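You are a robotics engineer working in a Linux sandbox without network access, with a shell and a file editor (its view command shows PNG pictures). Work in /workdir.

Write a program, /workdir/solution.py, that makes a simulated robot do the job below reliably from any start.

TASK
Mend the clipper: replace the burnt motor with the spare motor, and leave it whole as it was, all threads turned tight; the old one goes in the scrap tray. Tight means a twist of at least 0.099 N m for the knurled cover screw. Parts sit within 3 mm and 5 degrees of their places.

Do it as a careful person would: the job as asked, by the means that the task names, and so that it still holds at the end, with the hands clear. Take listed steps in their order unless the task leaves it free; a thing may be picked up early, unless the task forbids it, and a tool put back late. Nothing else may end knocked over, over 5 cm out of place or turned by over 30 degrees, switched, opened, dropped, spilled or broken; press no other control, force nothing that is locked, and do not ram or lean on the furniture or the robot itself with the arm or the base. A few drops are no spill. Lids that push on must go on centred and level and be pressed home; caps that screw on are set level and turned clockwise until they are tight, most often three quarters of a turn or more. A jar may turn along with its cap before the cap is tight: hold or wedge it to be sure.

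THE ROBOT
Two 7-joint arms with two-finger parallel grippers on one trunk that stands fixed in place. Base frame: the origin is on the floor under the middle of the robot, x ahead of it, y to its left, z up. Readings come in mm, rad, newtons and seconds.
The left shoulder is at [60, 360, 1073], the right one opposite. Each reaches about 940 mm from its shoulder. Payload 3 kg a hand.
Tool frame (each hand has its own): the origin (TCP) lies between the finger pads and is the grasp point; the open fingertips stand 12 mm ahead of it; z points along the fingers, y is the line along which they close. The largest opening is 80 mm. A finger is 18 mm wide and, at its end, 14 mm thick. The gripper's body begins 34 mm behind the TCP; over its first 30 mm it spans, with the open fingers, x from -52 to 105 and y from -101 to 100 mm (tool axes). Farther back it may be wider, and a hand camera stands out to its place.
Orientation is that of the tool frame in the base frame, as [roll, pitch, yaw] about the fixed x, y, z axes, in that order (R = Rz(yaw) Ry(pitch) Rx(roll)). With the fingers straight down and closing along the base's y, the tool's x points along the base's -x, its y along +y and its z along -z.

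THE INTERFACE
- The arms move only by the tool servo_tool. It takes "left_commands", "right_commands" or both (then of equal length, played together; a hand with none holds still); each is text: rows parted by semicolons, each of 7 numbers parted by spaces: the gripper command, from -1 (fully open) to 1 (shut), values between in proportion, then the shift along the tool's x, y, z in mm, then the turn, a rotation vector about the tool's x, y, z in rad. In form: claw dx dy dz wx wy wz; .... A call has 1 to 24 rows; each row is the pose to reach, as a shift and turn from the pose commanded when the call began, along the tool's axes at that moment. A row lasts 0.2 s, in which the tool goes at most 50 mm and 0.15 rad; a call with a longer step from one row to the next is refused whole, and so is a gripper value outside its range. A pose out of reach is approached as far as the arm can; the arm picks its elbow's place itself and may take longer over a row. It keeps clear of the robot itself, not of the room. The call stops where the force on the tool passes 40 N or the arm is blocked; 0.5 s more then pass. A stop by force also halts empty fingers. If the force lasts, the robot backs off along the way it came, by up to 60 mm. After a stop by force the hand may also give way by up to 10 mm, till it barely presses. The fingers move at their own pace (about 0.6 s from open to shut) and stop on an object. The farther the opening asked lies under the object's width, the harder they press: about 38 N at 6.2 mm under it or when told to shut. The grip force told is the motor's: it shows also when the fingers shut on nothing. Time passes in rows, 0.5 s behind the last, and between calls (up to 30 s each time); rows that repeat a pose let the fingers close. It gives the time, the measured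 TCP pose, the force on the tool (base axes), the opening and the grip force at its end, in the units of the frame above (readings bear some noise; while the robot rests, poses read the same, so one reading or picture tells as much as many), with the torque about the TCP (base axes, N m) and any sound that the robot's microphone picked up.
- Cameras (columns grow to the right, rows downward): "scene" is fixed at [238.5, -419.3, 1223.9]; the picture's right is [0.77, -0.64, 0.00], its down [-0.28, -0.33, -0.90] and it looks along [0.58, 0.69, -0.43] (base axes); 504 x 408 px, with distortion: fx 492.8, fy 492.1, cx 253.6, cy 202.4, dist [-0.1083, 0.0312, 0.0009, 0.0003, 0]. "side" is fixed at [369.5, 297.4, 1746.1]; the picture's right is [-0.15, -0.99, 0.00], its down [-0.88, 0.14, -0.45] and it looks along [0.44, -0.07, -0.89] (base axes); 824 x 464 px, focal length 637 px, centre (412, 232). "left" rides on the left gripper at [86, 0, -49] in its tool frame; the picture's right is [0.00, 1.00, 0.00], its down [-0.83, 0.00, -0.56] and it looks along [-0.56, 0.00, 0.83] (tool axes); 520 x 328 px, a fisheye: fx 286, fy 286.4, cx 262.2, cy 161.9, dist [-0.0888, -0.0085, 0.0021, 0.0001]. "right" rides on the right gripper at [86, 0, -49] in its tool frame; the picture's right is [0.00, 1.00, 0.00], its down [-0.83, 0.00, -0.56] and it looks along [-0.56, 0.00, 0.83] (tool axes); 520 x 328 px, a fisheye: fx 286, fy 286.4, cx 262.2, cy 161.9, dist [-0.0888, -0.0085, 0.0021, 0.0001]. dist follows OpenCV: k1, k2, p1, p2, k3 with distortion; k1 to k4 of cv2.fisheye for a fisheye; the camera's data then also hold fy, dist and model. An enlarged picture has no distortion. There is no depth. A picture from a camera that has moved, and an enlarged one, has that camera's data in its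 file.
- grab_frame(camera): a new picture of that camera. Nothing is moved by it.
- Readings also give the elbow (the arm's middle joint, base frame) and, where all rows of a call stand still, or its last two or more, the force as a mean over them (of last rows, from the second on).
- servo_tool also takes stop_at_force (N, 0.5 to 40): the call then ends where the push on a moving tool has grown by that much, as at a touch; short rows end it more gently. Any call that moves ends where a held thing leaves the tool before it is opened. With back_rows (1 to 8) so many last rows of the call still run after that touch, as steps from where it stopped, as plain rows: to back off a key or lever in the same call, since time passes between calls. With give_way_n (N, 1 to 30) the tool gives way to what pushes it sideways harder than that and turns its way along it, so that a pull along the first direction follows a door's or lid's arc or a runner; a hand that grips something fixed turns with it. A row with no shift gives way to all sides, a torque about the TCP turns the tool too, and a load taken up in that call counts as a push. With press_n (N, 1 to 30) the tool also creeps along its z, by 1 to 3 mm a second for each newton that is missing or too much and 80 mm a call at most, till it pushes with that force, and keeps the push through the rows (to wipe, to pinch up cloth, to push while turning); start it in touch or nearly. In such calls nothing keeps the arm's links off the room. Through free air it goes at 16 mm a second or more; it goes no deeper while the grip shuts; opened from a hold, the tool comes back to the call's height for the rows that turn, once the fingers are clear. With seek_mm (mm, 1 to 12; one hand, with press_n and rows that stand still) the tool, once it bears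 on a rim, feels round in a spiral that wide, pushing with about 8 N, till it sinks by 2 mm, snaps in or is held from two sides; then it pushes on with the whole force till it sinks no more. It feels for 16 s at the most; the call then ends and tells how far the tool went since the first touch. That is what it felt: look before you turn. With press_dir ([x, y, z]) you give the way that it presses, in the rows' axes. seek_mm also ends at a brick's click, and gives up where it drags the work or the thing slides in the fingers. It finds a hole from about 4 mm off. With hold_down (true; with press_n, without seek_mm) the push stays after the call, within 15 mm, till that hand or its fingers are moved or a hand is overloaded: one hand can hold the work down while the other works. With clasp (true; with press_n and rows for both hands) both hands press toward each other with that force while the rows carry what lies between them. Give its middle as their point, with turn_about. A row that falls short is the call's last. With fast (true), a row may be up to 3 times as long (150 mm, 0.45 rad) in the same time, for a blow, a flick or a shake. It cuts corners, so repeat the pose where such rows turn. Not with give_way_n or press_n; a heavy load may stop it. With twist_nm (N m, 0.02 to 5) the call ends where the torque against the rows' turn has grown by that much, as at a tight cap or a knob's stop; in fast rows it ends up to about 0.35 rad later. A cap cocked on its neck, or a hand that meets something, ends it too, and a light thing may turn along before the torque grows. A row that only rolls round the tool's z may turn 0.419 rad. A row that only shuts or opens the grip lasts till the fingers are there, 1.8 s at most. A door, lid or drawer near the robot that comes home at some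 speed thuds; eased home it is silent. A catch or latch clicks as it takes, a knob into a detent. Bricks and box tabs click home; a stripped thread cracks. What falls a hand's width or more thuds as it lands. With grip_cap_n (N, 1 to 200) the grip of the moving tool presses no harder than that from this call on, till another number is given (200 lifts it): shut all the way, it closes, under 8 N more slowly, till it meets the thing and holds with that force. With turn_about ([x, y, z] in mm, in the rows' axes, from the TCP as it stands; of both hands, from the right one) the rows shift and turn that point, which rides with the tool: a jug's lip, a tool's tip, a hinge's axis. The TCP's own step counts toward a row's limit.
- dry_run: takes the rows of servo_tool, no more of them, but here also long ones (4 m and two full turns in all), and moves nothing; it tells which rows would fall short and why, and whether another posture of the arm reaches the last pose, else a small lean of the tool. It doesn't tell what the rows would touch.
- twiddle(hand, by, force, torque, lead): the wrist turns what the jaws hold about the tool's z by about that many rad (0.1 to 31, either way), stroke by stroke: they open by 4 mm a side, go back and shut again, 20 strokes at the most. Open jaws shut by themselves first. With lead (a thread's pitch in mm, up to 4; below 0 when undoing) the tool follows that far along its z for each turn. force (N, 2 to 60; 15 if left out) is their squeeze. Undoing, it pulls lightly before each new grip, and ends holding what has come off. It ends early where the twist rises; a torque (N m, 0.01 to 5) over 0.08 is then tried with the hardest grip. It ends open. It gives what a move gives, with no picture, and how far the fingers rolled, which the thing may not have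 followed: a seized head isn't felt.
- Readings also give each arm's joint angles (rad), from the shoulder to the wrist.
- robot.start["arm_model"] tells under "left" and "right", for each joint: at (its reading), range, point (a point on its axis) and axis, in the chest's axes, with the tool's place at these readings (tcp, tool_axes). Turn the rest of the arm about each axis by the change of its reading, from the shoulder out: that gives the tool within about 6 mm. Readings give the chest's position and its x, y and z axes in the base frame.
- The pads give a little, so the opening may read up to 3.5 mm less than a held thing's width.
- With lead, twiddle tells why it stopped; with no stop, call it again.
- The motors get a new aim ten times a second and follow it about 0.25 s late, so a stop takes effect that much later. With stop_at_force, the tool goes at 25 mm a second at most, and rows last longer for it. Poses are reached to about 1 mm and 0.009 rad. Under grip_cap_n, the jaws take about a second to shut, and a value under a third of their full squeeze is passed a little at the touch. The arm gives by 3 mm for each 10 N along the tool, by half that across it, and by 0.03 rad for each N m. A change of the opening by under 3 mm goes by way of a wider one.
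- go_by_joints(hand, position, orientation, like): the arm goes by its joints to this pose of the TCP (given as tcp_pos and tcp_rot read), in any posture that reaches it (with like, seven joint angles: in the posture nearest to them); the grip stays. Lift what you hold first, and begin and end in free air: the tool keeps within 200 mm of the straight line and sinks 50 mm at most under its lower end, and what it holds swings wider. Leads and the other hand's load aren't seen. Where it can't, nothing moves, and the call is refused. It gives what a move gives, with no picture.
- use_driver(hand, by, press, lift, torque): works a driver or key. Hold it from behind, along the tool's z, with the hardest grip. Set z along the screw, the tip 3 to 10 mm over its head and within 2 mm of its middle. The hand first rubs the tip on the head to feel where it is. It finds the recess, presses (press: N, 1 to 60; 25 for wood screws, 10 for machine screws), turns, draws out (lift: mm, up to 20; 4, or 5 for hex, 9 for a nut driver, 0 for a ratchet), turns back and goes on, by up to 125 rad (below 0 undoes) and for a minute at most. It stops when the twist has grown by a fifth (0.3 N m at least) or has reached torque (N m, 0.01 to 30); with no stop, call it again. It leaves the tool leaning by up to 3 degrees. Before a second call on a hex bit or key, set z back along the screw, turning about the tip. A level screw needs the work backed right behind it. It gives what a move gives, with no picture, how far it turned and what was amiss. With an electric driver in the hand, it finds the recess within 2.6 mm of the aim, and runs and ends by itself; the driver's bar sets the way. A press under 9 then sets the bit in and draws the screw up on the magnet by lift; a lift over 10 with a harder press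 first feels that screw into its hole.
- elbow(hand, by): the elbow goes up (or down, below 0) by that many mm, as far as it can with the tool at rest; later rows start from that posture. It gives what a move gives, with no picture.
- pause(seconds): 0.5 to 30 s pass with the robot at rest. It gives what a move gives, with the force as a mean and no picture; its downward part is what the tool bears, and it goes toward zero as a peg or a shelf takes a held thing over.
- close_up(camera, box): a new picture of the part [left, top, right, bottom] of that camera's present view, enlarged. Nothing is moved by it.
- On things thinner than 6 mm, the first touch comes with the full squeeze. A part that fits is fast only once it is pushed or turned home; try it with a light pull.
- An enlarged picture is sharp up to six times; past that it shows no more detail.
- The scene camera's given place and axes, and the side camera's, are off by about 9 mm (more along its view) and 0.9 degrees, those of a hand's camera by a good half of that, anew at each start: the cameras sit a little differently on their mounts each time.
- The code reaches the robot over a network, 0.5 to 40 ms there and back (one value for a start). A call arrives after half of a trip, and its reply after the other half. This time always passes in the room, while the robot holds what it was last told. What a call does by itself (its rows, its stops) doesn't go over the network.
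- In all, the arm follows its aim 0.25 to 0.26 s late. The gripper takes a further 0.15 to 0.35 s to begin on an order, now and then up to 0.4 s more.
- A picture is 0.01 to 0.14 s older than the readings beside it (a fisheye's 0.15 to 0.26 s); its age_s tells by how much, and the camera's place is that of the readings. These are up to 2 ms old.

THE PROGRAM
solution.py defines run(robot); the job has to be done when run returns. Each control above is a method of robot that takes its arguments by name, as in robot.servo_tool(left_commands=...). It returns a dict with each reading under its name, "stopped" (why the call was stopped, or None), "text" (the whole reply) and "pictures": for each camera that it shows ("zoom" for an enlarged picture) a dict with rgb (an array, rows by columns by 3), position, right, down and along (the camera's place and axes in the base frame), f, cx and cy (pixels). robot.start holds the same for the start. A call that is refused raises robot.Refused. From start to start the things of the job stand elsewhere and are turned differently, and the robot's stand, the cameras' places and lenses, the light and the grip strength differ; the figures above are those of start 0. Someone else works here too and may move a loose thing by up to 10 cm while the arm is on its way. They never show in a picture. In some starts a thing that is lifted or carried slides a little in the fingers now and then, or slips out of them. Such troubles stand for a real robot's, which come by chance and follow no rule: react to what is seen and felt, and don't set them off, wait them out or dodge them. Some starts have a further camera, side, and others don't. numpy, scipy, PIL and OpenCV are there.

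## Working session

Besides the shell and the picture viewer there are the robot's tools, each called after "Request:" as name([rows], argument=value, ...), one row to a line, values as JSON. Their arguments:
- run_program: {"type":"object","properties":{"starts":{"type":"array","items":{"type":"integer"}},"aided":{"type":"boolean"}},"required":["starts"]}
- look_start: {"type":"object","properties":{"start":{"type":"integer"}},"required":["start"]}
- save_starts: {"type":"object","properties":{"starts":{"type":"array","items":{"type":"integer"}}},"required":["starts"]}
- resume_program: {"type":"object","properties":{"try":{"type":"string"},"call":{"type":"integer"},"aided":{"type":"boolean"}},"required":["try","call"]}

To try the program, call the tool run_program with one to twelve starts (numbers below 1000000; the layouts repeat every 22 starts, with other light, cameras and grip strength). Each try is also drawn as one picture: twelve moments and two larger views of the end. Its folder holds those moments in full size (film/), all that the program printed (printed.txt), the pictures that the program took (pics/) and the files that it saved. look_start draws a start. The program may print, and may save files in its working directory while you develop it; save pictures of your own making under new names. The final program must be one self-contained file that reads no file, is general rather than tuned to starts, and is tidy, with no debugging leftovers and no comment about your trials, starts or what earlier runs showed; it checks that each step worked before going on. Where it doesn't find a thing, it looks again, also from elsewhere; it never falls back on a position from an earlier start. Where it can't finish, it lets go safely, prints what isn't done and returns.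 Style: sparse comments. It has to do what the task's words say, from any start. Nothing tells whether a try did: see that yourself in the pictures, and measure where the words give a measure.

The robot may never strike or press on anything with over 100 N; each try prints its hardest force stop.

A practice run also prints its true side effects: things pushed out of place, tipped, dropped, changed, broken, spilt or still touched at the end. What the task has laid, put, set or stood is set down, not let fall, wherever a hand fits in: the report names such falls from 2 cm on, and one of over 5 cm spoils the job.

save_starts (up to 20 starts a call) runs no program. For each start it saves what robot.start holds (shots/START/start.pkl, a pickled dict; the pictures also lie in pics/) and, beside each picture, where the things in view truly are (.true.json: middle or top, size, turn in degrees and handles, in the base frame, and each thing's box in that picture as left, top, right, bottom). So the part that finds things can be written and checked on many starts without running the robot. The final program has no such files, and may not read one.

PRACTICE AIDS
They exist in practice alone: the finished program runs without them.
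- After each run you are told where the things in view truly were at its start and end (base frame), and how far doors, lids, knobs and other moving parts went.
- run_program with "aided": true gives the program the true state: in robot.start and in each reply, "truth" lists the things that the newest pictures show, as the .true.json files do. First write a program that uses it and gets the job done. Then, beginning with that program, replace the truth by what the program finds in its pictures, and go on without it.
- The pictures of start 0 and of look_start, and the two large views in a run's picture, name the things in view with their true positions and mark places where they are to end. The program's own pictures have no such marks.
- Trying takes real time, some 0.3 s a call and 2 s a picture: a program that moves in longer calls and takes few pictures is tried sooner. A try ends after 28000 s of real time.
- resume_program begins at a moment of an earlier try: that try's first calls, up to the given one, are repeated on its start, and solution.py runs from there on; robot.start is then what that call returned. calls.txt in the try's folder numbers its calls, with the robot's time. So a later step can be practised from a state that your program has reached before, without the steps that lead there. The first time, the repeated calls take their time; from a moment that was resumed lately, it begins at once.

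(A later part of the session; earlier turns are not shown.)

```bash
cd /workdir && cat src/1_*.py src/2_*.py
```

```text
"""Replaces the burnt motor of a hair clipper. Units: mm, rad, N, N m."""
import contextlib
import functools
import itertools
from dataclasses import dataclass, replace
from operator import itemgetter

import cv2
import numpy as np
from scipy.ndimage import uniform_filter
from scipy.optimize import least_squares
from scipy.spatial import ConvexHull
from scipy.spatial.transform import Rotation

X, Y, Z = np.eye(3)
DOWN = np.diag([-1., 1., -1.])
DEG = np.pi / 180
inv, norm, rank = np.linalg.inv, np.linalg.norm, itemgetter(0)


class Setback(Exception):
    """A step did not work and may be tried afresh."""


class Misfit(Setback):
    """A part does not go into its place as it is held."""


class Stuck(Exception):
    """The job cannot be finished."""


# Poses

def rot(v):
    return Rotation.from_rotvec(v).as_matrix()


def rotvec(R):
    return Rotation.from_matrix(R[:3, :3]).as_rotvec()


def frame(p=(0, 0, 0), R=np.eye(3)):
    T = np.eye(4)
    T[:3, 3], T[:3, :3] = p, R
    return T


def flat(x, y, z, yaw=0.0):
    return frame((x, y, z), rot(Z * yaw))


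def moved(T, pts):
    return np.asarray(pts, float) @ T[:3, :3].T + T[:3, 3]


def shifted(T, d):
    return frame(d) @ T


def nudged(T, x, about=(0, 0, 0)):
    """T shifted by x[:3] and turned by x[3:] fiftieths of a rad about one of its own points."""
    c = moved(T, about)
    return frame(c + x[:3], rot(np.asarray(x[3:]) / 50)) @ shifted(T, -c)


def heading(T):
    return np.arctan2(T[1, 0], T[0, 0])


def tilt(T):
    return np.arccos(np.clip(T[2, 2], -1, 1))


def wrap(a):
    return (a + np.pi) % (2 * np.pi) - np.pi


def gap(A, B):
    return norm(A[:3, 3] - B[:3, 3]), norm(rotvec(A[:3, :3].T @ B[:3, :3]))


def grid(*axes):
    return np.array(list(itertools.product(*axes)), float)


# Shapes

def turned(profile, n=24):
    """Points of a body of revolution about z; the profile lists (radius, z)."""
    a = np.arange(n) * 2 * np.pi / n
    return np.vstack([np.c_[r * np.cos(a), r * np.sin(a), np.full(n, z)] for r, z in profile])


def rounded(hx, hy, r, levels, n=6):
    """Points of a box with round upright corners; levels lists (inset, z)."""
    pts = []
    for k, (sx, sy) in enumerate(((1, 1), (-1, 1), (-1, -1), (1, -1))):
        for a in (k + np.arange(n + 1) / n) * np.pi / 2:
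            pts += [(sx * (hx - r) + (r - d) * np.cos(a), sy * (hy - r) + (r - d) * np.sin(a), z) for d, z in levels]
    return np.array(pts)


class Solid:
    """A convex piece with points along its edges. With weight 0 it only hides other pieces."""

    def __init__(self, pts, colour=None, weight=1.0, step=1.5):
        hull = ConvexHull(pts)
        self.pts, self.colour = pts[hull.vertices], colour
        self.lo, self.hi = pts.min(0), pts.max(0)
        self.inner = (self.lo + self.hi) / 2 + grid(*[(-0.25, 0, 0.25)] * 3) * (self.hi - self.lo)
        self.planes = np.unique(hull.equations.round(5), axis=0)
        rows = []
        for i, (tri, near) in enumerate(zip(hull.simplices, hull.neighbors)):
            for k, j in enumerate(near):
                n1, n2 = hull.equations[i, :3], hull.equations[j, :3]
                if i < j and n1 @ n2 < 0.99999 and weight:
                    a, b = pts[np.delete(tri, k)]
                    size = norm(b - a)
                    n = max(1, round(size / step))
                    rows += [[*(a + (b - a) * (m + 0.5) / n), *((b - a) / size), *n1, *n2, weight * size / n / step]
                             for m in range(n)]
        self.edges = np.array(rows).reshape(-1, 13)

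    def hides(self, pts, eye):
        normals, offsets = self.planes[:, :3], self.planes[:, 3:]
        d0 = normals @ pts.T + offsets
        slope = normals @ eye[:, None] + offsets - d0 + 1e-9
        t, entering = -d0 / slope, slope < 0
        depth = np.where(entering, 1, t).min(0, initial=1) - np.where(entering, t, 0).max(0, initial=0)
        return depth * norm(eye - pts, axis=1) > 0.4


def unhidden(pts, eye, others):
    seen = np.ones(len(pts), bool)
    for solids, pose in others:
        ends = (np.vstack([pts, eye]) - pose[:3, 3]) @ pose[:3, :3]
        lo, hi = ends.min(0), ends.max(0)
        for solid in solids:
            if (lo < solid.hi).all() and (hi > solid.lo).all():
                seen &= ~solid.hides(ends[:-1], ends[-1])
    return seen


def visible_edges(solids, T, eye, others):
    """Points, tangents and weights of the outline and creases seen from eye, in the model's frame."""
    e = moved(inv(T), eye)
    out = []
    for s in solids:
        E = s.edges
        f1, f2 = (((e - E[:, :3]) * E[:, k:k + 3]).sum(1) > 0 for k in (6, 9))
        crease = f1 & f2 & ((E[:, 6:9] * E[:, 9:12]).sum(1) < 0.8)
        E = np.c_[E[:, :6], E[:, 12] * np.where(crease, 0.4, 1)][(f1 != f2) | crease]
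        out.append(E[unhidden(E[:, :3], e, [([o for o in solids if o is not s], np.eye(4))])])
    E = np.vstack(out)
    E = E[unhidden(moved(T, E[:, :3]), eye, others)]
    return E[:, :3], E[:, 3:6], E[:, 6]


# Pictures

@functools.lru_cache
def correction(*mount):
    return frame(mount[:3], rot(np.array(mount[3:]) / 100))


def camera_pose(pic):
    return frame(pic['position'], np.array([pic['right'], pic['down'], pic['along']], float).T)


class View:
    """A picture with its camera. A camera's views share mount, which corrects its given place,
    and mat_hue, from which colours are reckoned."""

    def __init__(self, pic, mount, mat_hue=(0, 0), hidden_by=()):
        self.pic, self.mount, self.mat_hue, self.hidden_by = pic, mount, mat_hue, list(hidden_by)
        self.rgb = np.asarray(pic['rgb'])
        self.given = camera_pose(pic)
        self.log = np.log(self.rgb.astype(np.float32) + 12)
        self.hue = cv2.GaussianBlur(self.log[..., ::2] - self.log[..., 1:2], (0, 0), 1)
        self.cache = {}

    @property
    def T(self):
        return self.given @ correction(*self.mount)

    @property
    def eye(self):
        return self.T[:3, 3]

    def project(self, pts):
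        return project(self.pic, self.T, pts)

    def inside(self, uv, margin=2):
        h, w = self.rgb.shape[:2]
        return ((uv > margin) & (uv < [w - 1 - margin, h - 1 - margin])).all(-1)

    def scale(self, p):
        return self.pic['f'] / norm(p - self.eye)

    def likeness(self, colour):
        if colour not in self.cache:
            off = norm(self.hue - self.mat_hue - colour[:2], axis=2) / colour[2]
            self.cache[colour] = np.exp(-0.5 * off ** 2).astype(np.float32)
        return self.cache[colour]

    def tint(self, solids, T, others=(), shifts=np.zeros((1, 3))):
        """A factor up to 1 for how well the colours agree with the model, at each shift."""
        total, area = np.zeros(len(shifts)), 1e-9
        for solid in solids:
            pts = moved(T, solid.inner)
            pts = pts[unhidden(pts, self.eye, [*others, *self.hidden_by]) & self.inside(self.project(pts))]
            if solid.colour and len(pts):
                size = np.prod(np.sort(solid.hi - solid.lo)[1:])
                total += size * sample(self.likeness(solid.colour), self.project(pts + shifts[:, None])).mean(1)
                area += size
        return 0.35 + 0.65 * np.minimum(total / area / 0.5, 1)

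    def texture(self, patch):
        """How much fine print shows on a grid of points."""
        grey = sample(self.log.mean(2), self.project(patch))
        return np.percentile(abs(cv2.GaussianBlur(grey, (0, 0), 0.8) - cv2.GaussianBlur(grey, (0, 0), 3.5)), 65)

    def slopes(self, blur):
        if blur not in self.cache:
            im = cv2.GaussianBlur(self.log, (0, 0), blur)
            grey = im.mean(2, keepdims=True)
            im = np.dstack([grey, 1.5 * (im[..., :1] - im[..., 2:]), 1.5 * (im[..., 1:2] - grey)])
            self.cache[blur] = [cv2.Sobel(im, cv2.CV_32F, *d, ksize=3, scale=blur * 2.5 / 8) for d in ((1, 0), (0, 1))]
        return self.cache[blur]

    def strength(self, uv, normal, blur=1.3):
        """How plainly an edge with that normal shows at each pixel, 0 to 1."""
        gx, gy = (sample(g, uv) for g in self.slopes(blur))
        nx, ny = normal[..., :1], normal[..., 1:]
        across, along = ((gx * nx + gy * ny) ** 2).sum(-1), ((gy * nx - gx * ny) ** 2).sum(-1)
        e = np.sqrt(np.maximum(across - 2 * along, 0))
        return e / (e + 0.15)

    def contour(self, solids, T, others=()):
        P, t, w = visible_edges(solids, T, self.eye, [*others, *self.hidden_by])
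        uv = self.project(moved(T, P))
        d = self.project(moved(T, P + t)) - uv
        size = norm(d, axis=1) + 1e-9
        keep = self.inside(uv, 4)
        w = w * np.minimum(size / self.scale(T[:3, 3]), 1)
        return P[keep], uv[keep], (np.c_[-d[:, 1], d[:, 0]] / size[:, None])[keep], w[keep]

    def agreement(self, solids, T, others, shifts, step):
        """How well edges and colours bear out the model at each of the shifts, which lie step apart."""
        P, _, normal, w = self.contour(solids, T, others)
        if len(P) < 8:
            return np.zeros(len(shifts))
        k = slice(None, None, len(P) // 150 + 1)
        blur = max(1.3, round(1.2 * step * self.scale(T[:3, 3])) / 2)
        e = self.strength(self.project(moved(T, P[k]) + shifts[:, None]), normal[None, k], blur)
        return e @ w[k] / w[k].sum() * self.tint(solids, T, others, shifts)


def project(pic, T, pts):
    P = (np.asarray(pts, float) - T[:3, 3]) @ T[:3, :3]
    x = P[..., :2] / np.maximum(P[..., 2:], 1e-3)
    if pic.get('model') == 'fisheye':
        r = np.maximum(norm(x, axis=-1, keepdims=True), 1e-9)
        t = np.arctan(r)
        x = x * t * np.polyval([*pic['dist'][3::-1], 1], t * t) / r
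    return x * [pic['f'], pic.get('fy', pic['f'])] + [pic['cx'] - 0.5, pic['cy'] - 0.5]


def sample(image, uv):
    return cv2.remap(image, np.ascontiguousarray(uv, np.float32), None, cv2.INTER_LINEAR)


def search(views, solids, poses, span, step, others=(), slides=(X, Y)):
    """Slides each pose along some axes. Returns (score, best pose) for each, the best first."""
    shifts, found = grid(*[np.arange(-span, span + step / 2, step)] * len(slides)) @ np.array(slides), []
    for T in poses:
        score = np.mean([view.agreement(solids, T, others, shifts, step) for view in views], axis=0)
        found.append((score.max(), shifted(T, shifts[score.argmax()])))
    return sorted(found, key=rank, reverse=True)


def match(views, solids, poses, span, step, others=(), slides=(X, Y), turns=(Z,), keep=3, about=(0, 0, 0)):
    """The best (score, pose) of a model that may slide along some axes and turn about others."""
    best, n = (0.0, poses[0]), len(slides)
    for _, T in search(views, solids, poses, span, step, others, slides)[:keep]:
        def pose(x, T=T):
            return nudged(T, [*(x[:n] @ np.array(slides)), *(x[n:] @ np.reshape(turns, (-1, 3)))], about)

        x, score = fit(lambda x: [(view, solids, pose(x), others) for view in views], [4] * n + [6] * len(turns),
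                       (0.7 * step, 1, 0.6, 0.35, 0.25))
        score *= np.mean([view.tint(solids, pose(x), others) for view in views])
        if score > best[0]:
            best = (score, pose(x))
    return best


def fit(items, prior, reach=(2.0, 1.2, 0.7, 0.4, 0.25)):
    """Pulls model edges onto picture edges. items(x) lists (view, solids, pose, others) for parameters x,
    whose spreads prior gives. Returns x and the share of the edges that the pictures bear out."""
    n = len(prior)
    x, stiff, score = np.zeros(n), 1 / np.square(np.asarray(prior, float)), 0.0
    for sigma in reach:
        found = []
        for view, solids, T, others in items(x):
            P, uv, normal, w = view.contour(solids, T, others)
            px = view.scale(T[:3, 3])
            s = np.linspace(-3, 3, 37) * max(sigma * px, 1.5)
            e = np.zeros((0, len(s)))
            if len(P):
                e = view.strength(uv[:, None] + normal[:, None] * s[:, None], normal[:, None])
            found.append((P, uv, normal / px, w, np.broadcast_to(s / px, e.shape), e))

        def offsets(x):
            return np.concatenate([((v.project(moved(T, P)) - uv) * normal).sum(1)
                                   for (v, _, T, _), (P, uv, normal, *_) in zip(items(x), found)])

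        w, s, e = (np.concatenate([f[k] for f in found]) for k in (3, 4, 5))
        if len(w) < 8:
            return x, 0.0
        J = np.array([offsets(x + d * 0.05) for d in np.eye(n)]).T / 0.05
        before, after = np.roll(e, 1, 1), np.roll(e, -1, 1)
        peak = (e >= before) & (e > after)
        peak[:, [0, -1]] = False
        between = 0.5 * (before - after) / np.minimum(before + after - 2 * e, -1e-6)
        s = s + (s[:, 1:2] - s[:, :1]) * np.clip(between, -0.5, 0.5)
        dx = np.zeros(n)
        for _ in range(6):
            like = peak * e ** 2 * np.exp(-0.5 * ((s - (J @ dx)[:, None]) / sigma) ** 2)
            total = like.sum(1) + 1e-9
            trust = w * total / (total + 0.1) / max(sigma, 0.5) ** 2
            dx = np.linalg.solve(J.T @ (J * trust[:, None]) + np.diag(stiff),
                                 J.T @ (trust * (like * s).sum(1) / total) - stiff * x)
        x = x + dx
        support = peak * np.minimum(e / 0.45, 1) * np.exp(-0.5 * ((s - (J @ dx)[:, None]) / 0.45) ** 2)
        score = float(w @ support.max(1) / w.sum())
    items(x)
    return x, score
```

```bash
cd /workdir && cat src/3_*.py src/4_*.py
```

```text
# The things of the job. Each has x toward the comb and its origin under its middle.

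# Colours: log(red / green) and log(blue / green) against those of the mat, and their spread.
MAT, STEEL, CREAM, BROWN = (0.0, 0.0, 0.07), (0.16, -0.14, 0.08), (0.24, -0.26, 0.13), (0.38, -0.3, 0.16)
BLUE, RED, BRASS, YELLOW = (-0.15, 0.26, 0.13), (0.88, -0.07, 0.33), (0.45, -0.85, 0.4), (0.39, -1.3, 0.45)


@dataclass
class Grip:
    """A way to take a part from above or, with a face, from any side."""
    axis: np.ndarray  # along which the fingers close
    point: tuple
    width: float
    play: float = 15  # how much wider the fingers open
    lift: float = 2  # how much higher they may take it
    roll: float = 0  # how far they may lean sideways, in degrees
    cost: float = 0
    face: tuple = None  # half the size of what the pads can bear on
    skew: float = 0  # how far the fingers turn the part on the mat as they shut, in degrees


class Part:
    """rests: its other ways to lie. turn: the least turn about z after which it looks the same."""

    def __init__(self, name, solids, grips=(), rests=(), turn=2 * np.pi):
        self.name, self.solids, self.grips, self.turn = name, solids, grips, turn
        self.rests = [np.eye(3)] + [rot(np.array(r) * DEG) for r in rests]
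        self.pts = np.vstack([s.pts for s in solids])
        self.lo, self.hi = self.pts.min(0), self.pts.max(0)
        self.middle, self.size = (self.lo + self.hi) / 2, max(self.hi - self.lo)
        self.boxes = [(s.lo, s.hi) for s in solids]
        self.skin = np.vstack([grid(*[np.linspace(a, b, int((b - a) / 9) + 2) for a, b in zip(*box)])
                               for box in self.boxes])

    def resting(self, R, x, y, floor):
        """The pose with orientation R and the middle over (x, y), lying on the height floor."""
        T = shifted(frame(R=R), (x, y, 0) - R @ self.middle)
        return shifted(T, Z * (floor - moved(T, self.pts)[:, 2].min()))


def block(x, y, z, colour=None, **options):
    return Solid(grid(x, y, z), colour, **options)


def ring(r, z, x=0.0, weight=1.0):
    return Solid(turned([(r, z - 0.02), (r, z + 0.02)]) + X * x, weight=weight, step=1)


def motor(can, cap):
    arc = np.linspace(-1, 1, 7) * np.arcsin(10 / 13.5)
    section = [(s * 13.5 * np.cos(a), 10 + 13.5 * np.sin(a)) for s in (1, -1) for a in arc]
    rods = [turned([(r, a), (r, b)], 12)[:, [2, 0, 1]] + Z * 10 for r, a, b in ((1, 19, 29), (3.9, 29, 37))]
    return [Solid(np.array([(x, *p) for x in (-14, 19) for p in section]), can),
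            Solid(np.array([(x, *p) for x in (-19, -14) for p in section]), cap),
            Solid(rods[0], weight=0.5), Solid(rods[1], BRASS)]


def cover_solids(at=(0, 0, 0)):
    shoulder = [(11 * (1 - np.cos(a)), 13.3 + 14.6 * np.sin(a)) for a in np.linspace(0, np.pi / 2, 7)]
    return [Solid(rounded(85, 22.8, 12.4, [(0, 0), *shoulder]) + at, RED, step=4),
            Solid(grid((30.1, 51.7), (-5.72, 5.72), (27.7, 29.25)) + at)]


def screw_head(at=(0, 0, 0)):
    return Solid(turned([(7.85, 11.1), (7.85, 20.1), (7.05, 20.9)]) + at, BRASS, step=1)


MOTOR_GRIPS = [Grip(Y, (0, 0, 15), 27, lift=4, roll=14), Grip(Y, (0, 0, 21), 27, play=10, roll=14, cost=10),
               Grip(X, (9, 0, 15), 56, lift=4, cost=24), Grip(Y, (0, 0, 10), 27, play=10, roll=40, face=(12, 0, 2)),
               Grip(X, (9, 0, 10), 56, play=10, face=(0, 3, 3)),
               Grip(Z, (0, 0, 10), 23, play=8, roll=30, face=(12, 8, 0)),
               *[Grip(Y, (x, 0, 10), 27, play=10, cost=20, face=(3, 0, 2)) for x in (-15, 15)]]
MOTOR_RESTS = [(90, 0, 0), (-90, 0, 0), (0, -90, 0)]
LABEL = grid(np.arange(-9, 14, 0.3), np.arange(-6, 6, 0.3), [20]).reshape(-1, 40, 3)
OVERTURNED = frame(Z * 20, rot(X * np.pi))
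BOX_RESTS = [(0, 90, 0), (90, 0, 0), (180, 0, 0)]

SCREW = Part('screw', [screw_head(), Solid(turned([(2, 0.5), (2, 11)], 12), step=1)],
             [Grip(Y, (0, 0, 24.5), 16, lift=0),
              *[Grip(rot(Z * yaw * DEG) @ Y, (0, 0, 15.8), 16, play=10, face=(0, 0, 4.5)) for yaw in range(0, 180, 15)],
              Grip(Z, (0, 0, 10.7), 20, play=10, cost=10, face=(1.4, 1.4, 0))],
             [(0, 90, 0), (180, 0, 0)], turn=0)
COVER = Part('cover', cover_solids(),
             [*[Grip(Y, (x, 0, 17), 46, cost=abs(x) / 4) for x in (0, 20, 40)],
              Grip(Y, (0, 0, 8), 46, roll=15, face=(12, 0, 8)), Grip(Z, (0, 0, 14), 28, roll=15, face=(12, 12, 0))],
             [(90, 0, 0), (-90, 0, 0), (180, 0, 0)])
CLAMP = Part('clamp', [block((-6.6, 6.6), (-17.3, 17.3), (20.8, 23.5), BLUE),
                       block((-6.6, 6.6), (-5.9, 5.9), (23.5, 31.7), BLUE),
                       *[block((-6.6, 6.6), (s * 14.4, s * 17.3), (0, 20.8), BLUE) for s in (1, -1)]],
             [Grip(Y, (0, 0, 24.5), 35), *[Grip(Y, (x, 0, 24.5), 35, cost=12) for x in (-5, 5)],
              Grip(X, (0, 0, 31), 13.2, cost=20),
              Grip(Y, (0, 0, 13), 35, play=10, face=(6, 0, 10)), Grip(X, (0, 0, 25), 13.2, play=10, face=(0, 9, 5)),
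              Grip(Y, (0, 0, 27.7), 11.8, play=8, cost=10, face=(6, 0, 4))], BOX_RESTS, turn=np.pi)
YOKE = Part('yoke', [block((-6, 6), (-13, 13), (15, 24), CREAM),
                     *[block((-6, 6), (s * 4.5, s * 13), (0, 15), CREAM) for s in (1, -1)]],
            [Grip(Y, (0, 0, 22.5), 26), Grip(Y, (0, 0, 13), 26, play=10, face=(6, 0, 11)),
             Grip(X, (0, 0, 14), 12, play=10, face=(0, 12, 10)), Grip(Z, (0, 0, 12), 24, play=10, face=(6, 8, 0))],
            BOX_RESTS, turn=np.pi)
BURNT = Part('burnt motor', motor(BROWN, None), MOTOR_GRIPS, MOTOR_RESTS)
SPARE = Part('spare motor', motor(STEEL, STEEL), MOTOR_GRIPS, MOTOR_RESTS)
STAND = Part('screw stand', [Solid(turned([(14, 0), (14, 4)]), STEEL), Solid(turned([(8, 4), (8, 16)]), STEEL),
                             ring(3.9, 16.05)], turn=0)
TRAY = Part('scrap tray', [Solid(rounded(55, 45, 8, [(2, 0), (0, 22)]), YELLOW, step=3)], turn=np.pi)
TRAY.boxes = [(np.array(a), np.array(b)) for a, b in (
    ((-55, -45, 0), (55, 45, 4)), ((-55, -45, 0), (-49, 45, 22)), ((49, -45, 0), (55, 45, 22)),
    ((-55, -45, 0), (55, -39, 22)), ((-55, 39, 0), (55, 45, 22)))]

# The clipper's origin is on the mat, under the middle of the motor's can.
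SEATS = {BURNT: (0, 0, 12), SPARE: (0, 0, 12), CLAMP: (0, 0, 12), YOKE: (33, 0, 12),
         COVER: (-15, 0, 21), SCREW: (-29, 0, 38)}
INNER = SPARE, YOKE, CLAMP
JIG = block((-114.3, 111.7), (-33.2, 33.2), (0, 6.5), step=4)
CLOSED = [screw_head(SEATS[SCREW]), *cover_solids(SEATS[COVER])]
BODY = Part('clipper', [Solid(turned([(4.95, 33.5), (4.95, 43.3)]) - X * 29, BRASS, step=1), ring(3.2, 43.35, -29),
                        Solid(rounded(85.2, 22.7, 11, [(4, 9), (0, 16), (0, 20.7)]) - X * 15, weight=0.6, step=3)])
BODY.boxes = [(np.array(a), np.array(b)) for a, b in (
    ((-115, -33, 0), (112, 33, 6.5)), ((-81, -30, 0), (-64, 30, 15)), ((42, -30, 0), (60, 30, 15)),
    ((-109, -10, 0), (-101, 10, 15)), ((-101, -23, 0), (102, 23, 20.5)), ((-101, -20, 0), (-38, 20, 28)),
    ((48, -23, 0), (102, 23, 27)), ((-34, -5, 0), (-24, 5, 44)))]
PITCH, THREAD = 0.7, 4.3
CARD_LEAN, CARD_HEIGHT = 27 * DEG, 300


# Arms

SHOULDER = {'left': np.array([60., 360., 1073.]), 'right': np.array([60., -360., 1073.])}
WRIST_MIDDLE = {'left': -0.785, 'right': 0.785}
CAMERA = frame((86, 0, -49), np.array([[0, 1, 0], [-0.8272, 0, -0.5619], [-0.5619, 0, 0.8272]]).T)


def tool(p, yaw, pitch=0.0):
    """Fingers down, the camera behind the heading yaw. A pitch over 0 raises the camera."""
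    return frame(p, rot(Z * yaw) @ DOWN @ rot(Y * pitch))


def aimed_at(p, yaw, pitch, distance):
    T = tool((0, 0, 0), yaw, pitch)
    return shifted(T, p - moved(T @ CAMERA, Z * distance))


def finger_solids(opening):
    return [Solid(np.vstack([grid((-10, 10), s * (opening / 2 + np.array([-0.5, 16])), (13, -10)),
                             grid((-12, 12), s * (opening / 2 + np.array([2, 32])), (-45,))]), weight=0)
            for s in (1, -1)]


def finger_points(opening):
    return np.vstack([grid((-9, 0, 9), s * (opening / 2 + np.array(y)), z)
                      for s in (1, -1) for y, z in (((0, 7, 14), (12, 0, -12)), ((10, 26), (-22,)))])


HAND_POINTS = np.vstack([
    grid((-21, 0, 21), np.arange(-100, 101, 10), (-34,)),
    grid((-24, 24), np.arange(-100, 101, 20), (-70, -105)),
    grid((-52, -40, -28), (-20, 0, 20), (-46, -85)),
    grid((-60, 60), (-90, 0, 90), (-125, -200)),
    [(x, y, z) for x, z in ((76, -58), (97, -45), (110, -65), (90, -86)) for y in (-13, 0, 13)]])


class Arm:
    def __init__(self, robot, side):
        self.robot, self.side = robot, side
        self.reply, self.lens = robot.start, robot.start['pictures'][side]
        self.aim, self.opening = self.pose, 80.0
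        self.part = self.grasp = self.grip = None
        self.camera, self.mount, self.mat_hue = inv(self.pose) @ camera_pose(self.lens), np.zeros(6), np.zeros(2)

    def read(self, name):
        return self.reply[f'{self.side}_{name}']

    @property
    def pose(self):
        return frame(self.read('tcp_pos'), Rotation.from_euler('xyz', self.read('tcp_rot')).as_matrix())

    @property
    def width(self):
        return self.read('gripper_width')

    def points(self):
        """The hand and what it holds, in the tool's frame."""
        held = [moved(inv(self.grasp), self.part.skin)] if self.part else []
        return np.vstack([HAND_POINTS, finger_points(self.width), *held])

    def split(self, T):
        """The tool's lean from the vertical, its yaw as the wrist can take it, and the wrist's share of that."""
        axis = np.cross(-Z, T[:3, 2])
        lean = axis * np.arctan2(norm(axis), -T[2, 2]) / max(norm(axis), 1e-9)
        out = T[:3, 3] - 207 * T[:3, 2] - SHOULDER[self.side]
        middle = np.arctan2(out[1], out[0]) + WRIST_MIDDLE[self.side]
        share = wrap(heading(rot(-lean) @ T[:3, :3] @ DOWN) - middle)
        return lean, middle + share, share

    def wrist(self, T):
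        """The wrist's place from the shoulder."""
        out = T[:3, 3] - 207 * T[:3, 2] - SHOULDER[self.side]
        across = out - T[:3, 2] * (out @ T[:3, 2])
        return out - 88 * across / norm(across)

    def spare_reach(self, T):
        return 714 - norm(self.wrist(T))

    def bend(self, T):
        """How far the hand bends down from the forearm, with the elbow up."""
        out = self.wrist(T)
        span = norm(out)
        forearm = np.arcsin(out[2] / span) - np.arccos((span ** 2 + 47600) / (786 * span)) - 0.21
        return forearm - np.arctan2(T[2, 2], T[:2, 2] @ out[:2] / norm(out[:2]))

    def reaches(self, T):
        return self.spare_reach(T) > 0 and abs(self.split(T)[2]) < 2.7 and self.bend(T) > -0.65

    def line(self, A, B, step, turn=0.14):
        (lean0, yaw0, _), (lean1, yaw1, _) = self.split(A), self.split(B)
        n = int(max(gap(A, B)[0] / step, (abs(yaw1 - yaw0) + norm(lean1 - lean0)) / turn)) + 1
        return [frame(A[:3, 3] + t * (B - A)[:3, 3],
                      rot(lean0 + t * (lean1 - lean0)) @ rot(Z * (yaw0 + t * (yaw1 - yaw0))) @ DOWN)
                for t in np.arange(1, n + 1) / n]

    def path(self, poses, step):
        return [T for A, B in zip(poses, poses[1:]) for T in self.line(A, B, step)]

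    def play(self, rows, **options):
        """Plays (opening, pose) rows in one call and tells why it stopped, if it did."""
        text = []
        for opening, T in rows:
            D = inv(self.aim) @ T
            text.append(' '.join(f'{v:.4f}' for v in (1 - opening / 40, *D[:3, 3], *rotvec(D))))
        self.reply = self.robot.servo_tool(**{f'{self.side}_commands': '; '.join(text)}, **options)
        self.opening, self.aim = rows[-1]
        off, turn = gap(self.aim, self.pose)
        if self.reply['stopped'] or off > 12 or turn > 0.12:
            self.aim = self.pose
        return self.reply['stopped']

    def follow(self, poses, step=45.0, **options):
        while poses:
            rows = self.path([self.aim, *poses], step)
            why = self.play([(self.opening, T) for T in rows[:20]], **options)
            if why:
                return why
            poses = rows[20:]

    def go(self, T, step=30.0, **options):
        return self.follow([T, T], step, **options)

    def lower(self, T, force=3.0, step=2.0):
        """Goes toward T until something is touched."""
        return self.follow([T], step, stop_at_force=force)

    def seek(self):
        """Feels round for the hole under what is held, and sinks into it."""
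        self.play([(self.opening, self.aim)] * 2, press_n=6, seek_mm=4, press_dir=[float(v) for v in -self.aim[2, :3]])
        self.aim = self.pose

    def rise(self, height, step=15.0):
        return self.follow([shifted(self.aim, Z * height)], step)

    def settle(self, T, within=0.6):
        """Corrects the command until the measured pose is T."""
        for _ in range(6):
            now = self.pose
            d, w = (T - now)[:3, 3], rotvec(T[:3, :3] @ now[:3, :3].T)
            if norm(d * [1, 1, 0.5]) < within and norm(w) < 0.018 * within:
                break
            gain = 1 if norm(d) > 1.5 else 0.7
            if self.follow([frame(self.aim[:3, 3] + gain * d, rot(gain * w) @ self.aim[:3, :3])], 10):
                break
        self.aim = self.pose

    @property
    def wound_up(self):
        """Whether the shoulder, the upper arm or the forearm has rolled over, as it may after a strong lean."""
        return np.abs(self.read('joint angles')[0:5:2]).max() > 1.8

    def unwind(self, T):
        """Goes to T in the posture that the arm began with."""
        with contextlib.suppress(self.robot.Refused):
            self.reply = self.robot.go_by_joints(
                hand=self.side, position=T[:3, 3].tolist(), like=list(self.robot.start[f'{self.side}_joint angles']),
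                orientation=Rotation.from_matrix(T[:3, :3]).as_euler('xyz').tolist())
        self.aim = self.pose

    def jaws(self, opening):
        self.play([(opening, self.aim)] * 2)

    def rest(self, seconds=0.5):
        self.reply = self.robot.pause(seconds=seconds)

    def load(self):
        self.rest(1.0)
        return -self.read('mean force')[2]

    def photo(self, p=None, half=None):
        """The whole picture, or an enlarged one of half mm around the point p."""
        self.rest()
        pose = self.pose
        eye = pose @ self.camera @ correction(*self.mount)
        if p is None:
            pic = dict(self.robot.grab_frame(camera=self.side)['pictures'][self.side])
        else:
            size = np.array(self.lens['rgb'].shape[1::-1])
            h = min(half * self.lens['f'] / norm(p - eye[:3, 3]), size.min() / 2 - 1)
            centre = np.clip(project(self.lens, eye, p), h, size - h)
            reply = self.robot.close_up(camera=self.side, box=[float(v) for v in (*(centre - h), *(centre + h))])
            pic = dict(reply['pictures']['zoom'])
        # The camera's place is reckoned from the tool's reading, so that both share their errors.
        pic['position'] = (pose @ self.camera)[:3, 3]
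        held = [(self.part.solids, pose @ inv(self.grasp))] if self.part else []
        return View(pic, self.mount, self.mat_hue, [(finger_solids(self.width), pose), *held])
```

```bash
cd /workdir && cat src/5_*.py
```

```text
# What is known of the bench

CELL, VOXEL = 2.5, 3.0
FAINT, LIKELY, SURE = 0.38, 0.5, 0.68  # scores of a model in pictures
XS, YS = np.arange(350, 1100, CELL), np.arange(-620, 780, CELL)
PLAN = grid(XS, YS, [0]).reshape(len(XS), len(YS), 3)


def from_above(view, image, z):
    """An image of this view, laid onto the plan at the height z."""
    return sample(image, view.project(PLAN + Z * z))


def patches(mask, least):
    n, labels, stats, _ = cv2.connectedComponentsWithStats(mask.astype(np.uint8))
    order = np.argsort(-stats[:, cv2.CC_STAT_AREA])
    return [labels == i for i in order if i and stats[i, cv2.CC_STAT_AREA] * CELL ** 2 > least]


def cells(pts):
    i = np.round((pts[..., :2] - PLAN[0, 0, :2]) / CELL).astype(int)
    return tuple(np.moveaxis(np.clip(i, 0, np.array(PLAN.shape[:2]) - 1), -1, 0))


def learn_mat_hue(view):
    hue = view.hue[view.log.mean(2) > np.percentile(view.log, 25)]
    blueness = hue[:, 1] - hue[:, 0]
    view.mat_hue[:] = np.median(hue[blueness > np.percentile(blueness, 80)], axis=0)


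def spot_clipper(view):
    """The best (score, pose) of the closed clipper among the red patches, at any likely bench height."""
    level, found, solids = 780, [(0.0, None)], [*CLOSED, JIG]
    for patch in patches(from_above(view, view.likeness(RED), level) > 0.4, 3000)[:6]:
        pts = PLAN[patch] + Z * level
        along = np.linalg.svd(pts - pts.mean(0), full_matrices=False)[2][0]
        ray, yaw = pts.mean(0) - view.eye, np.arctan2(along[1], along[0])
        poses = [flat(*(view.eye + ray * (z + 35 - view.eye[2]) / ray[2] - Z * 35), yaw + back + turn) @ frame(X * 15)
                 for z in range(620, 870, 15) for back in (0, np.pi) for turn in (-0.06, 0, 0.06)]
        score, T = search([view], solids, poses, 12, 3)[0]
        # The card shows clippers too, and a half-hidden one may fit as well as the real one.
        in_sight = len(view.contour(solids, T)[0]) / len(visible_edges(solids, T, view.eye, [])[0])
        found.append((score * in_sight, T))
    return max(found, key=rank)


def calibrate(views, T, play):
    """Fits the camera's mount to its views of the closed clipper, whose x, y, z and yaw have that much play.
    Returns (score, pose)."""
    mount, marks = views[0].mount, np.array([(-29, 0, 59), (36.7, 0, 50), (15, 0, 50)])
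    spread = np.array([4, 4, 4, 0.7, 0.7, 0.7, *play])
    sights = []
    for view in views:
        _, B = match([view], [*CLOSED, JIG], [T], 14, 1.25, keep=1)
        sights.append(view.project(moved(B, marks)))

    def pose(x):
        mount[:] = x[:6]
        return nudged(T, [*x[6:9], 0, 0, x[9]])

    def misfit(x):
        pts = moved(pose(x), marks)
        return np.concatenate([(v.project(pts) - uv).ravel() / v.scale(pts[0]) / 0.5
                               for v, uv in zip(views, sights)] + [x / spread])

    first = least_squares(misfit, np.r_[mount, np.zeros(4)], loss='soft_l1', f_scale=2).x

    def items(x):
        B = pose(first + x)
        return [(v, CLOSED[::2], B, [(CLOSED[1:2], B)]) for v in views]

    x, score = fit(items, spread, (1, 0.6, 0.4, 0.25, 0.25))
    return score, pose(first + x)


def lattice(lo, hi):
    return np.stack(np.meshgrid(*map(np.arange, lo, hi, [VOXEL] * 3), indexing='ij'), -1)


def coloured(views, colour, space):
    """How well all views show a colour at each point of a lattice."""
    like = [0.1 + sample(view.likeness(colour), view.project(space.reshape(len(space), -1, 3))) for view in views]
    return (np.prod(like, 0) ** (1 / len(views))).reshape(space.shape[:3])


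def tumbled(views, part, p, others):
    """The best (score, pose) of a part that may lie at any angle near p. Colours narrow the choice, edges settle it."""
    space, turn = lattice(p - 24 - part.size / 2, p + 24 + part.size / 2), 20 * DEG
    strides = np.array(space.strides[:3]) // space.strides[2]
    pieces = [(s.inner - part.middle, coloured(views, s.colour, space)) for s in part.solids if s.colour]
    core = uniform_filter(pieces[0][1], 5) * (abs(space - p) < 24).all(3)
    spots, rough = np.argsort(-core, axis=None)[:2000], []
    for lean in np.arange(0, 3.2, turn):
        for yaw, spin in grid(np.linspace(0, 2 * np.pi, int(17 * np.sin(lean)) + 1, endpoint=False),
                              np.arange(0, max(part.turn, 0.1), turn)):
            R = rot(Z * yaw) @ rot(Y * lean) @ rot(Z * spin)
            steps = [(np.round(pts @ R.T / VOXEL).astype(int) @ strides, like) for pts, like in pieces]
            score = np.prod([like.take(spots[:, None] + step, mode='clip').mean(1) for step, like in steps], 0)
            rough.append((score.max(), frame(space.reshape(-1, 3)[spots[score.argmax()]], R) @ frame(-part.middle)))
    rough.sort(key=rank, reverse=True)
    best = search(views, part.solids, [T for _, T in rough[:250]], 6, 3, others, (X, Y, Z))[:15]
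    poses = [nudged(T, [0, 0, 0, *w], part.middle) for _, T in best for w in grid(*[(-6, 0, 6)] * 3)]
    return match(views, part.solids, poses, 2, 2, others, (X, Y, Z), (X, Y, Z), 8, part.middle)


def label_up(views, T):
    """A motor's pose, turned over if need be: its two flats look alike but for the label on the top."""
    votes = 0
    for view, (sign, pose) in itertools.product(views, ((1, T), (-1, T @ OVERTURNED))):
        patch = moved(pose, LABEL)
        ray = view.eye - patch.mean((0, 1))
        facing = max(pose[:3, 2] @ ray / norm(ray) - 0.3, 0)
        votes += sign * facing * np.log(np.clip(view.texture(patch) / 0.025, 1 / 3, 3))
    return T if votes >= 0 else T @ OVERTURNED


def scorched(views, T):
    """Whether the can of the motor at T is brown rather than bright."""
    pts = moved(T, BURNT.solids[0].inner)[None]
    return np.mean([sample(v.likeness(BROWN) - v.likeness(STEEL), v.project(pts)) for v in views]) > 0.2


def distance(pts, boxes):
    return np.min([np.maximum(lo - pts, pts - hi).max(-1).min(-1) for lo, hi in boxes], axis=0)


class Bench:
    def __init__(self):
        self.z, self.poses, self.card, self.mat, self.wall = None, {}, [], None, np.inf

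    def chart(self, views):
        """Maps the free mat, the wall behind it and the instruction card."""
        self.mat = np.zeros(PLAN.shape[:2], bool)
        for view in views:
            self.mat |= from_above(view, view.likeness(MAT), self.z) > 0.4
        self.mat = cv2.morphologyEx(self.mat.astype(np.uint8), cv2.MORPH_CLOSE, np.ones((3, 3))) > 0
        self.mat = np.any(patches(self.mat, 20000), axis=0)
        self.wall = np.percentile(XS[::-1][self.mat[::-1].argmax(0)][self.mat.any(0)], 80) + 5
        self.card, view = [], views[0]
        bare = from_above(view, view.likeness(MAT) + view.likeness(YELLOW), self.z)
        covered = self.in_sight(view, [TRAY]) & (bare < 0.4)
        card = sum(patches(cv2.morphologyEx(covered.astype(np.uint8), cv2.MORPH_OPEN, np.ones((15, 15))), 4000),
                   np.zeros(self.mat.shape)) > 0
        first = card.argmax(0)
        on_mat = card.any(0) & self.mat[first - 6, np.arange(len(YS))]
        if on_mat.sum() > 40:
            x, y = XS[first[on_mat]], YS[on_mat]
            slope = max(np.arange(-0.4, 0.4, 0.005), key=lambda k: (abs(x - k * y - np.median(x - k * y)) < 2).sum())
            T = flat(np.median(x - slope * y) - CELL, 0, self.z, -np.arctan(slope)) @ frame(R=rot(Y * CARD_LEAN))
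            eye, pts = moved(inv(T), view.eye), moved(inv(T), PLAN[card] + Z * self.z)
            pts = pts[pts[:, 0] < 80]
            # Its ends show either as the edges of its face or as those of its foot.
            spans = pts[:, 1], eye[1] + (pts[:, 1] - eye[1]) * eye[0] / (eye[0] - pts[:, 0])
            lo, hi = max(map(np.min, spans)) - CELL, min(map(np.max, spans)) + CELL
            self.card = [([(np.array([0, lo, -100]), np.array([300, hi, CARD_HEIGHT]))], T)]

    def things(self, skip):
        return [(part.boxes, T) for part, T in self.poses.items() if part not in skip] + self.card

    def clearance(self, pts, skip=()):
        """How far a set of points, or each of several sets, stays from the mat and all things."""
        gaps = [distance(moved(inv(T), pts), boxes) for boxes, T in self.things(skip)]
        return np.min([pts[..., 2].min(-1) - self.z, *gaps], axis=0)

    def to_wall(self, poses, pts):
        return self.wall - max(moved(T, pts)[:, 0].max() for T in poses)

    def room(self, skip):
        """For each cell of the plan, the distance to the nearest thing or the mat's edge."""
        free = self.mat.astype(np.uint8)
        for part, T in self.poses.items():
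            if part is not skip:
                corners = moved(T, np.vstack([grid(*zip(*box)) for box in part.boxes]))
                cv2.fillConvexPoly(free, cv2.convexHull(np.column_stack(cells(corners)[::-1]).astype(np.int32)), 0)
        return cv2.distanceTransform(free, cv2.DIST_L2, 5) * CELL

    def around(self, part, p):
        """The things that may hide this part at p."""
        return [(other.solids[:1] if other is BODY else other.solids, T) for other, T in self.poses.items()
                if other not in (part, TRAY) and norm(p - T[:3, 3]) < 60 + (other.size + part.size) / 2]

    def in_tray(self, p):
        return TRAY in self.poses and (abs(moved(inv(self.poses[TRAY]), p)) < (46, 36, 26)).all()

    def recheck(self, views, part, span=24):
        """Looks for a part near its known pose and notes where it is."""
        T = self.poses[part]
        angles = (0,) if part.turn == 0 or span < 8 else (-6, 0, 6)
        turns = [nudged(T, [0, 0, 0, 0, 0, a], part.middle) for a in angles]
        score, T = match(views, part.solids, turns, span, 1 if span < 8 else 2, self.around(part, T[:3, 3]), keep=2,
                         about=part.middle)
        if score > FAINT:
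            self.poses[part] = T
        return score > FAINT

    def refit_clipper(self, views):
        """Notes how the open clipper lies in its jig. The parts that sit in it go along."""
        was = self.poses[BODY]
        others = self.around(BODY, was[:3, 3])
        first = match(views[:1], BODY.solids, [was], 6, 1, others)[1]

        def pose(x):
            return nudged(first, [*x[:3], 0, 0, x[3]])

        x, score = fit(lambda x: [(v, BODY.solids, pose(x), others) for v in views], (3, 3, 1, 3),
                       (1.5, 1, 0.6, 0.35, 0.25))
        if score > 0.45:
            change = pose(x * (1, 1, 0, 1)) @ inv(was)
            self.poses.update({part: change @ T for part, T in self.poses.items() if self.fitted(part)})
        return score > 0.45

    def fitted(self, part):
        """Whether the part lies in the clipper or on it."""
        return (abs(moved(inv(self.poses[BODY]) @ self.poses[part], part.middle)[:2]) < (110, 30)).all()

    def seated(self, part):
        gaps = [gap(T, self.poses[part]) for T in self.homes(part)]
        return any(off < 2.8 and (turn < 4 * DEG or not part.turn) for off, turn in gaps)

    def threaded(self, part):
        return part is SCREW and self.fitted(part) and self.seated(part)

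    def any_way(self, part, p):
        """The poses in which a part may lie flat at p."""
        floor = self.z + 4 * self.in_tray(p)
        return [part.resting(rot(Z * yaw) @ R, *p[:2], floor) for i, R in enumerate(part.rests)
                for yaw in np.arange(0, max(2 * np.pi if i else part.turn, 0.1), min(9 / part.size, 0.18))]

    def homes(self, part):
        """The poses in which a part sits in the clipper or in its stand."""
        seats = [self.poses[BODY] @ frame(SEATS[part])] if part in SEATS else []
        return seats + [shifted(seats[0], Z * THREAD), shifted(self.poses[STAND], Z * 6)] if part is SCREW else seats

    def possible(self, part, T):
        """Whether a part at T would be clear of the mat and of other things, roughly."""
        return self.clearance(moved(T, [part.middle])) > -5 and moved(T, part.pts)[:, 2].min() > self.z - 3

    def identify(self, views, part, p, doubtful=()):
        """The best (score, pose) of a part near p, lying flat or in its seat or, after a doubtful find, any way."""
        others = self.around(part, p)
        guesses = self.any_way(part, p) + [T for T in self.homes(part) if norm(moved(T, part.middle) - p) < 30]
        score, T = match(views, part.solids, [*guesses, *doubtful], 20, 2, others, keep=5, about=part.middle)
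        score *= self.possible(part, T)
        if score < SURE and doubtful:
            other, odd = tumbled(views, part, p, others)
            score, T = (other, odd) if self.possible(part, odd) and other > score + 0.04 else (score, T)
        if part in (BURNT, SPARE) and scorched(views, T) != (part is BURNT):
            return 0.0, T
        return score, label_up(views, T) if part is SPARE else T

    def coloured_spots(self, views, part, p, reach):
        """The few free points near p round which all views show the part's colour."""
        space, found, sizes = lattice(p - reach, p + reach), [], np.sort(part.hi - part.lo)
        like = uniform_filter(coloured(views, part.solids[0].colour, space), int(sizes[1] / VOXEL / 1.3))
        like *= self.clearance(space[..., None, :]) > sizes[0] / 4
        while like.max() > 0.25 and len(found) < 3:
            found.append(space.reshape(-1, 3)[like.argmax()])
            like[norm(space - found[-1], axis=3) < 30] = 0
        return found

    def in_sight(self, view, skip):
        """The cells of the plan in which this view shows bare mat or a skipped thing, as far as is known."""
        table = np.zeros(self.mat.shape, np.uint8)
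        cv2.fillConvexPoly(table, np.int32(cv2.boxPoints(cv2.minAreaRect(cv2.findNonZero(np.uint8(self.mat))))), 1)
        seen = (cv2.erode(table, np.ones((9, 9))) > 0) & view.inside(view.project(PLAN + Z * self.z))
        things = [([block(*zip(lo, hi), weight=0) for lo, hi in boxes], T) for boxes, T in self.things(skip)]
        seen[seen] = unhidden(PLAN[seen] + Z * self.z, view.eye, things + view.hidden_by)
        return cv2.erode(seen.astype(np.uint8), np.ones((3, 3))) > 0

    def candidates(self, view, part, least):
        """Places that show this part's colour and shape at least that plainly, the likeliest first."""
        skip = [] if part is SCREW else [TRAY]  # the tray's yellow passes for brass
        like = from_above(view, view.likeness(part.solids[0].colour), self.z) * self.in_sight(view, skip)
        blur = 0.4 * np.sqrt(np.prod(part.hi[:2] - part.lo[:2])) / CELL
        (xx, xy), (_, yy) = map(np.gradient, np.gradient(cv2.GaussianBlur(like, (0, 0), blur)))
        peak = -((xx + yy) / 2 + np.hypot((xx - yy) / 2, xy)) * blur ** 2
        found = []
        while len(found) < 3 and peak.max() > least:
            p, strength = PLAN.reshape(-1, 3)[peak.argmax()], peak.max()
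            for _ in range(3):
                near = norm(PLAN - p, axis=2) < part.size / 2 + 10
                p = np.average(PLAN[near], 0, like[near] + 1e-6)
            peak[near] = peak.flat[peak.argmax()] = 0
            ray = view.eye - p - Z * self.z
            p = p + Z * self.z + ray / ray[2] * part.middle[2]
            poses = [part.resting(rot(Z * yaw), *p[:2], self.z) for yaw in np.arange(0, max(part.turn, 0.1), 0.26)]
            found.append((strength * search([view], part.solids, poses, 12, 3)[0][0], p))
        return [p for _, p in sorted(found, key=rank, reverse=True)]
```

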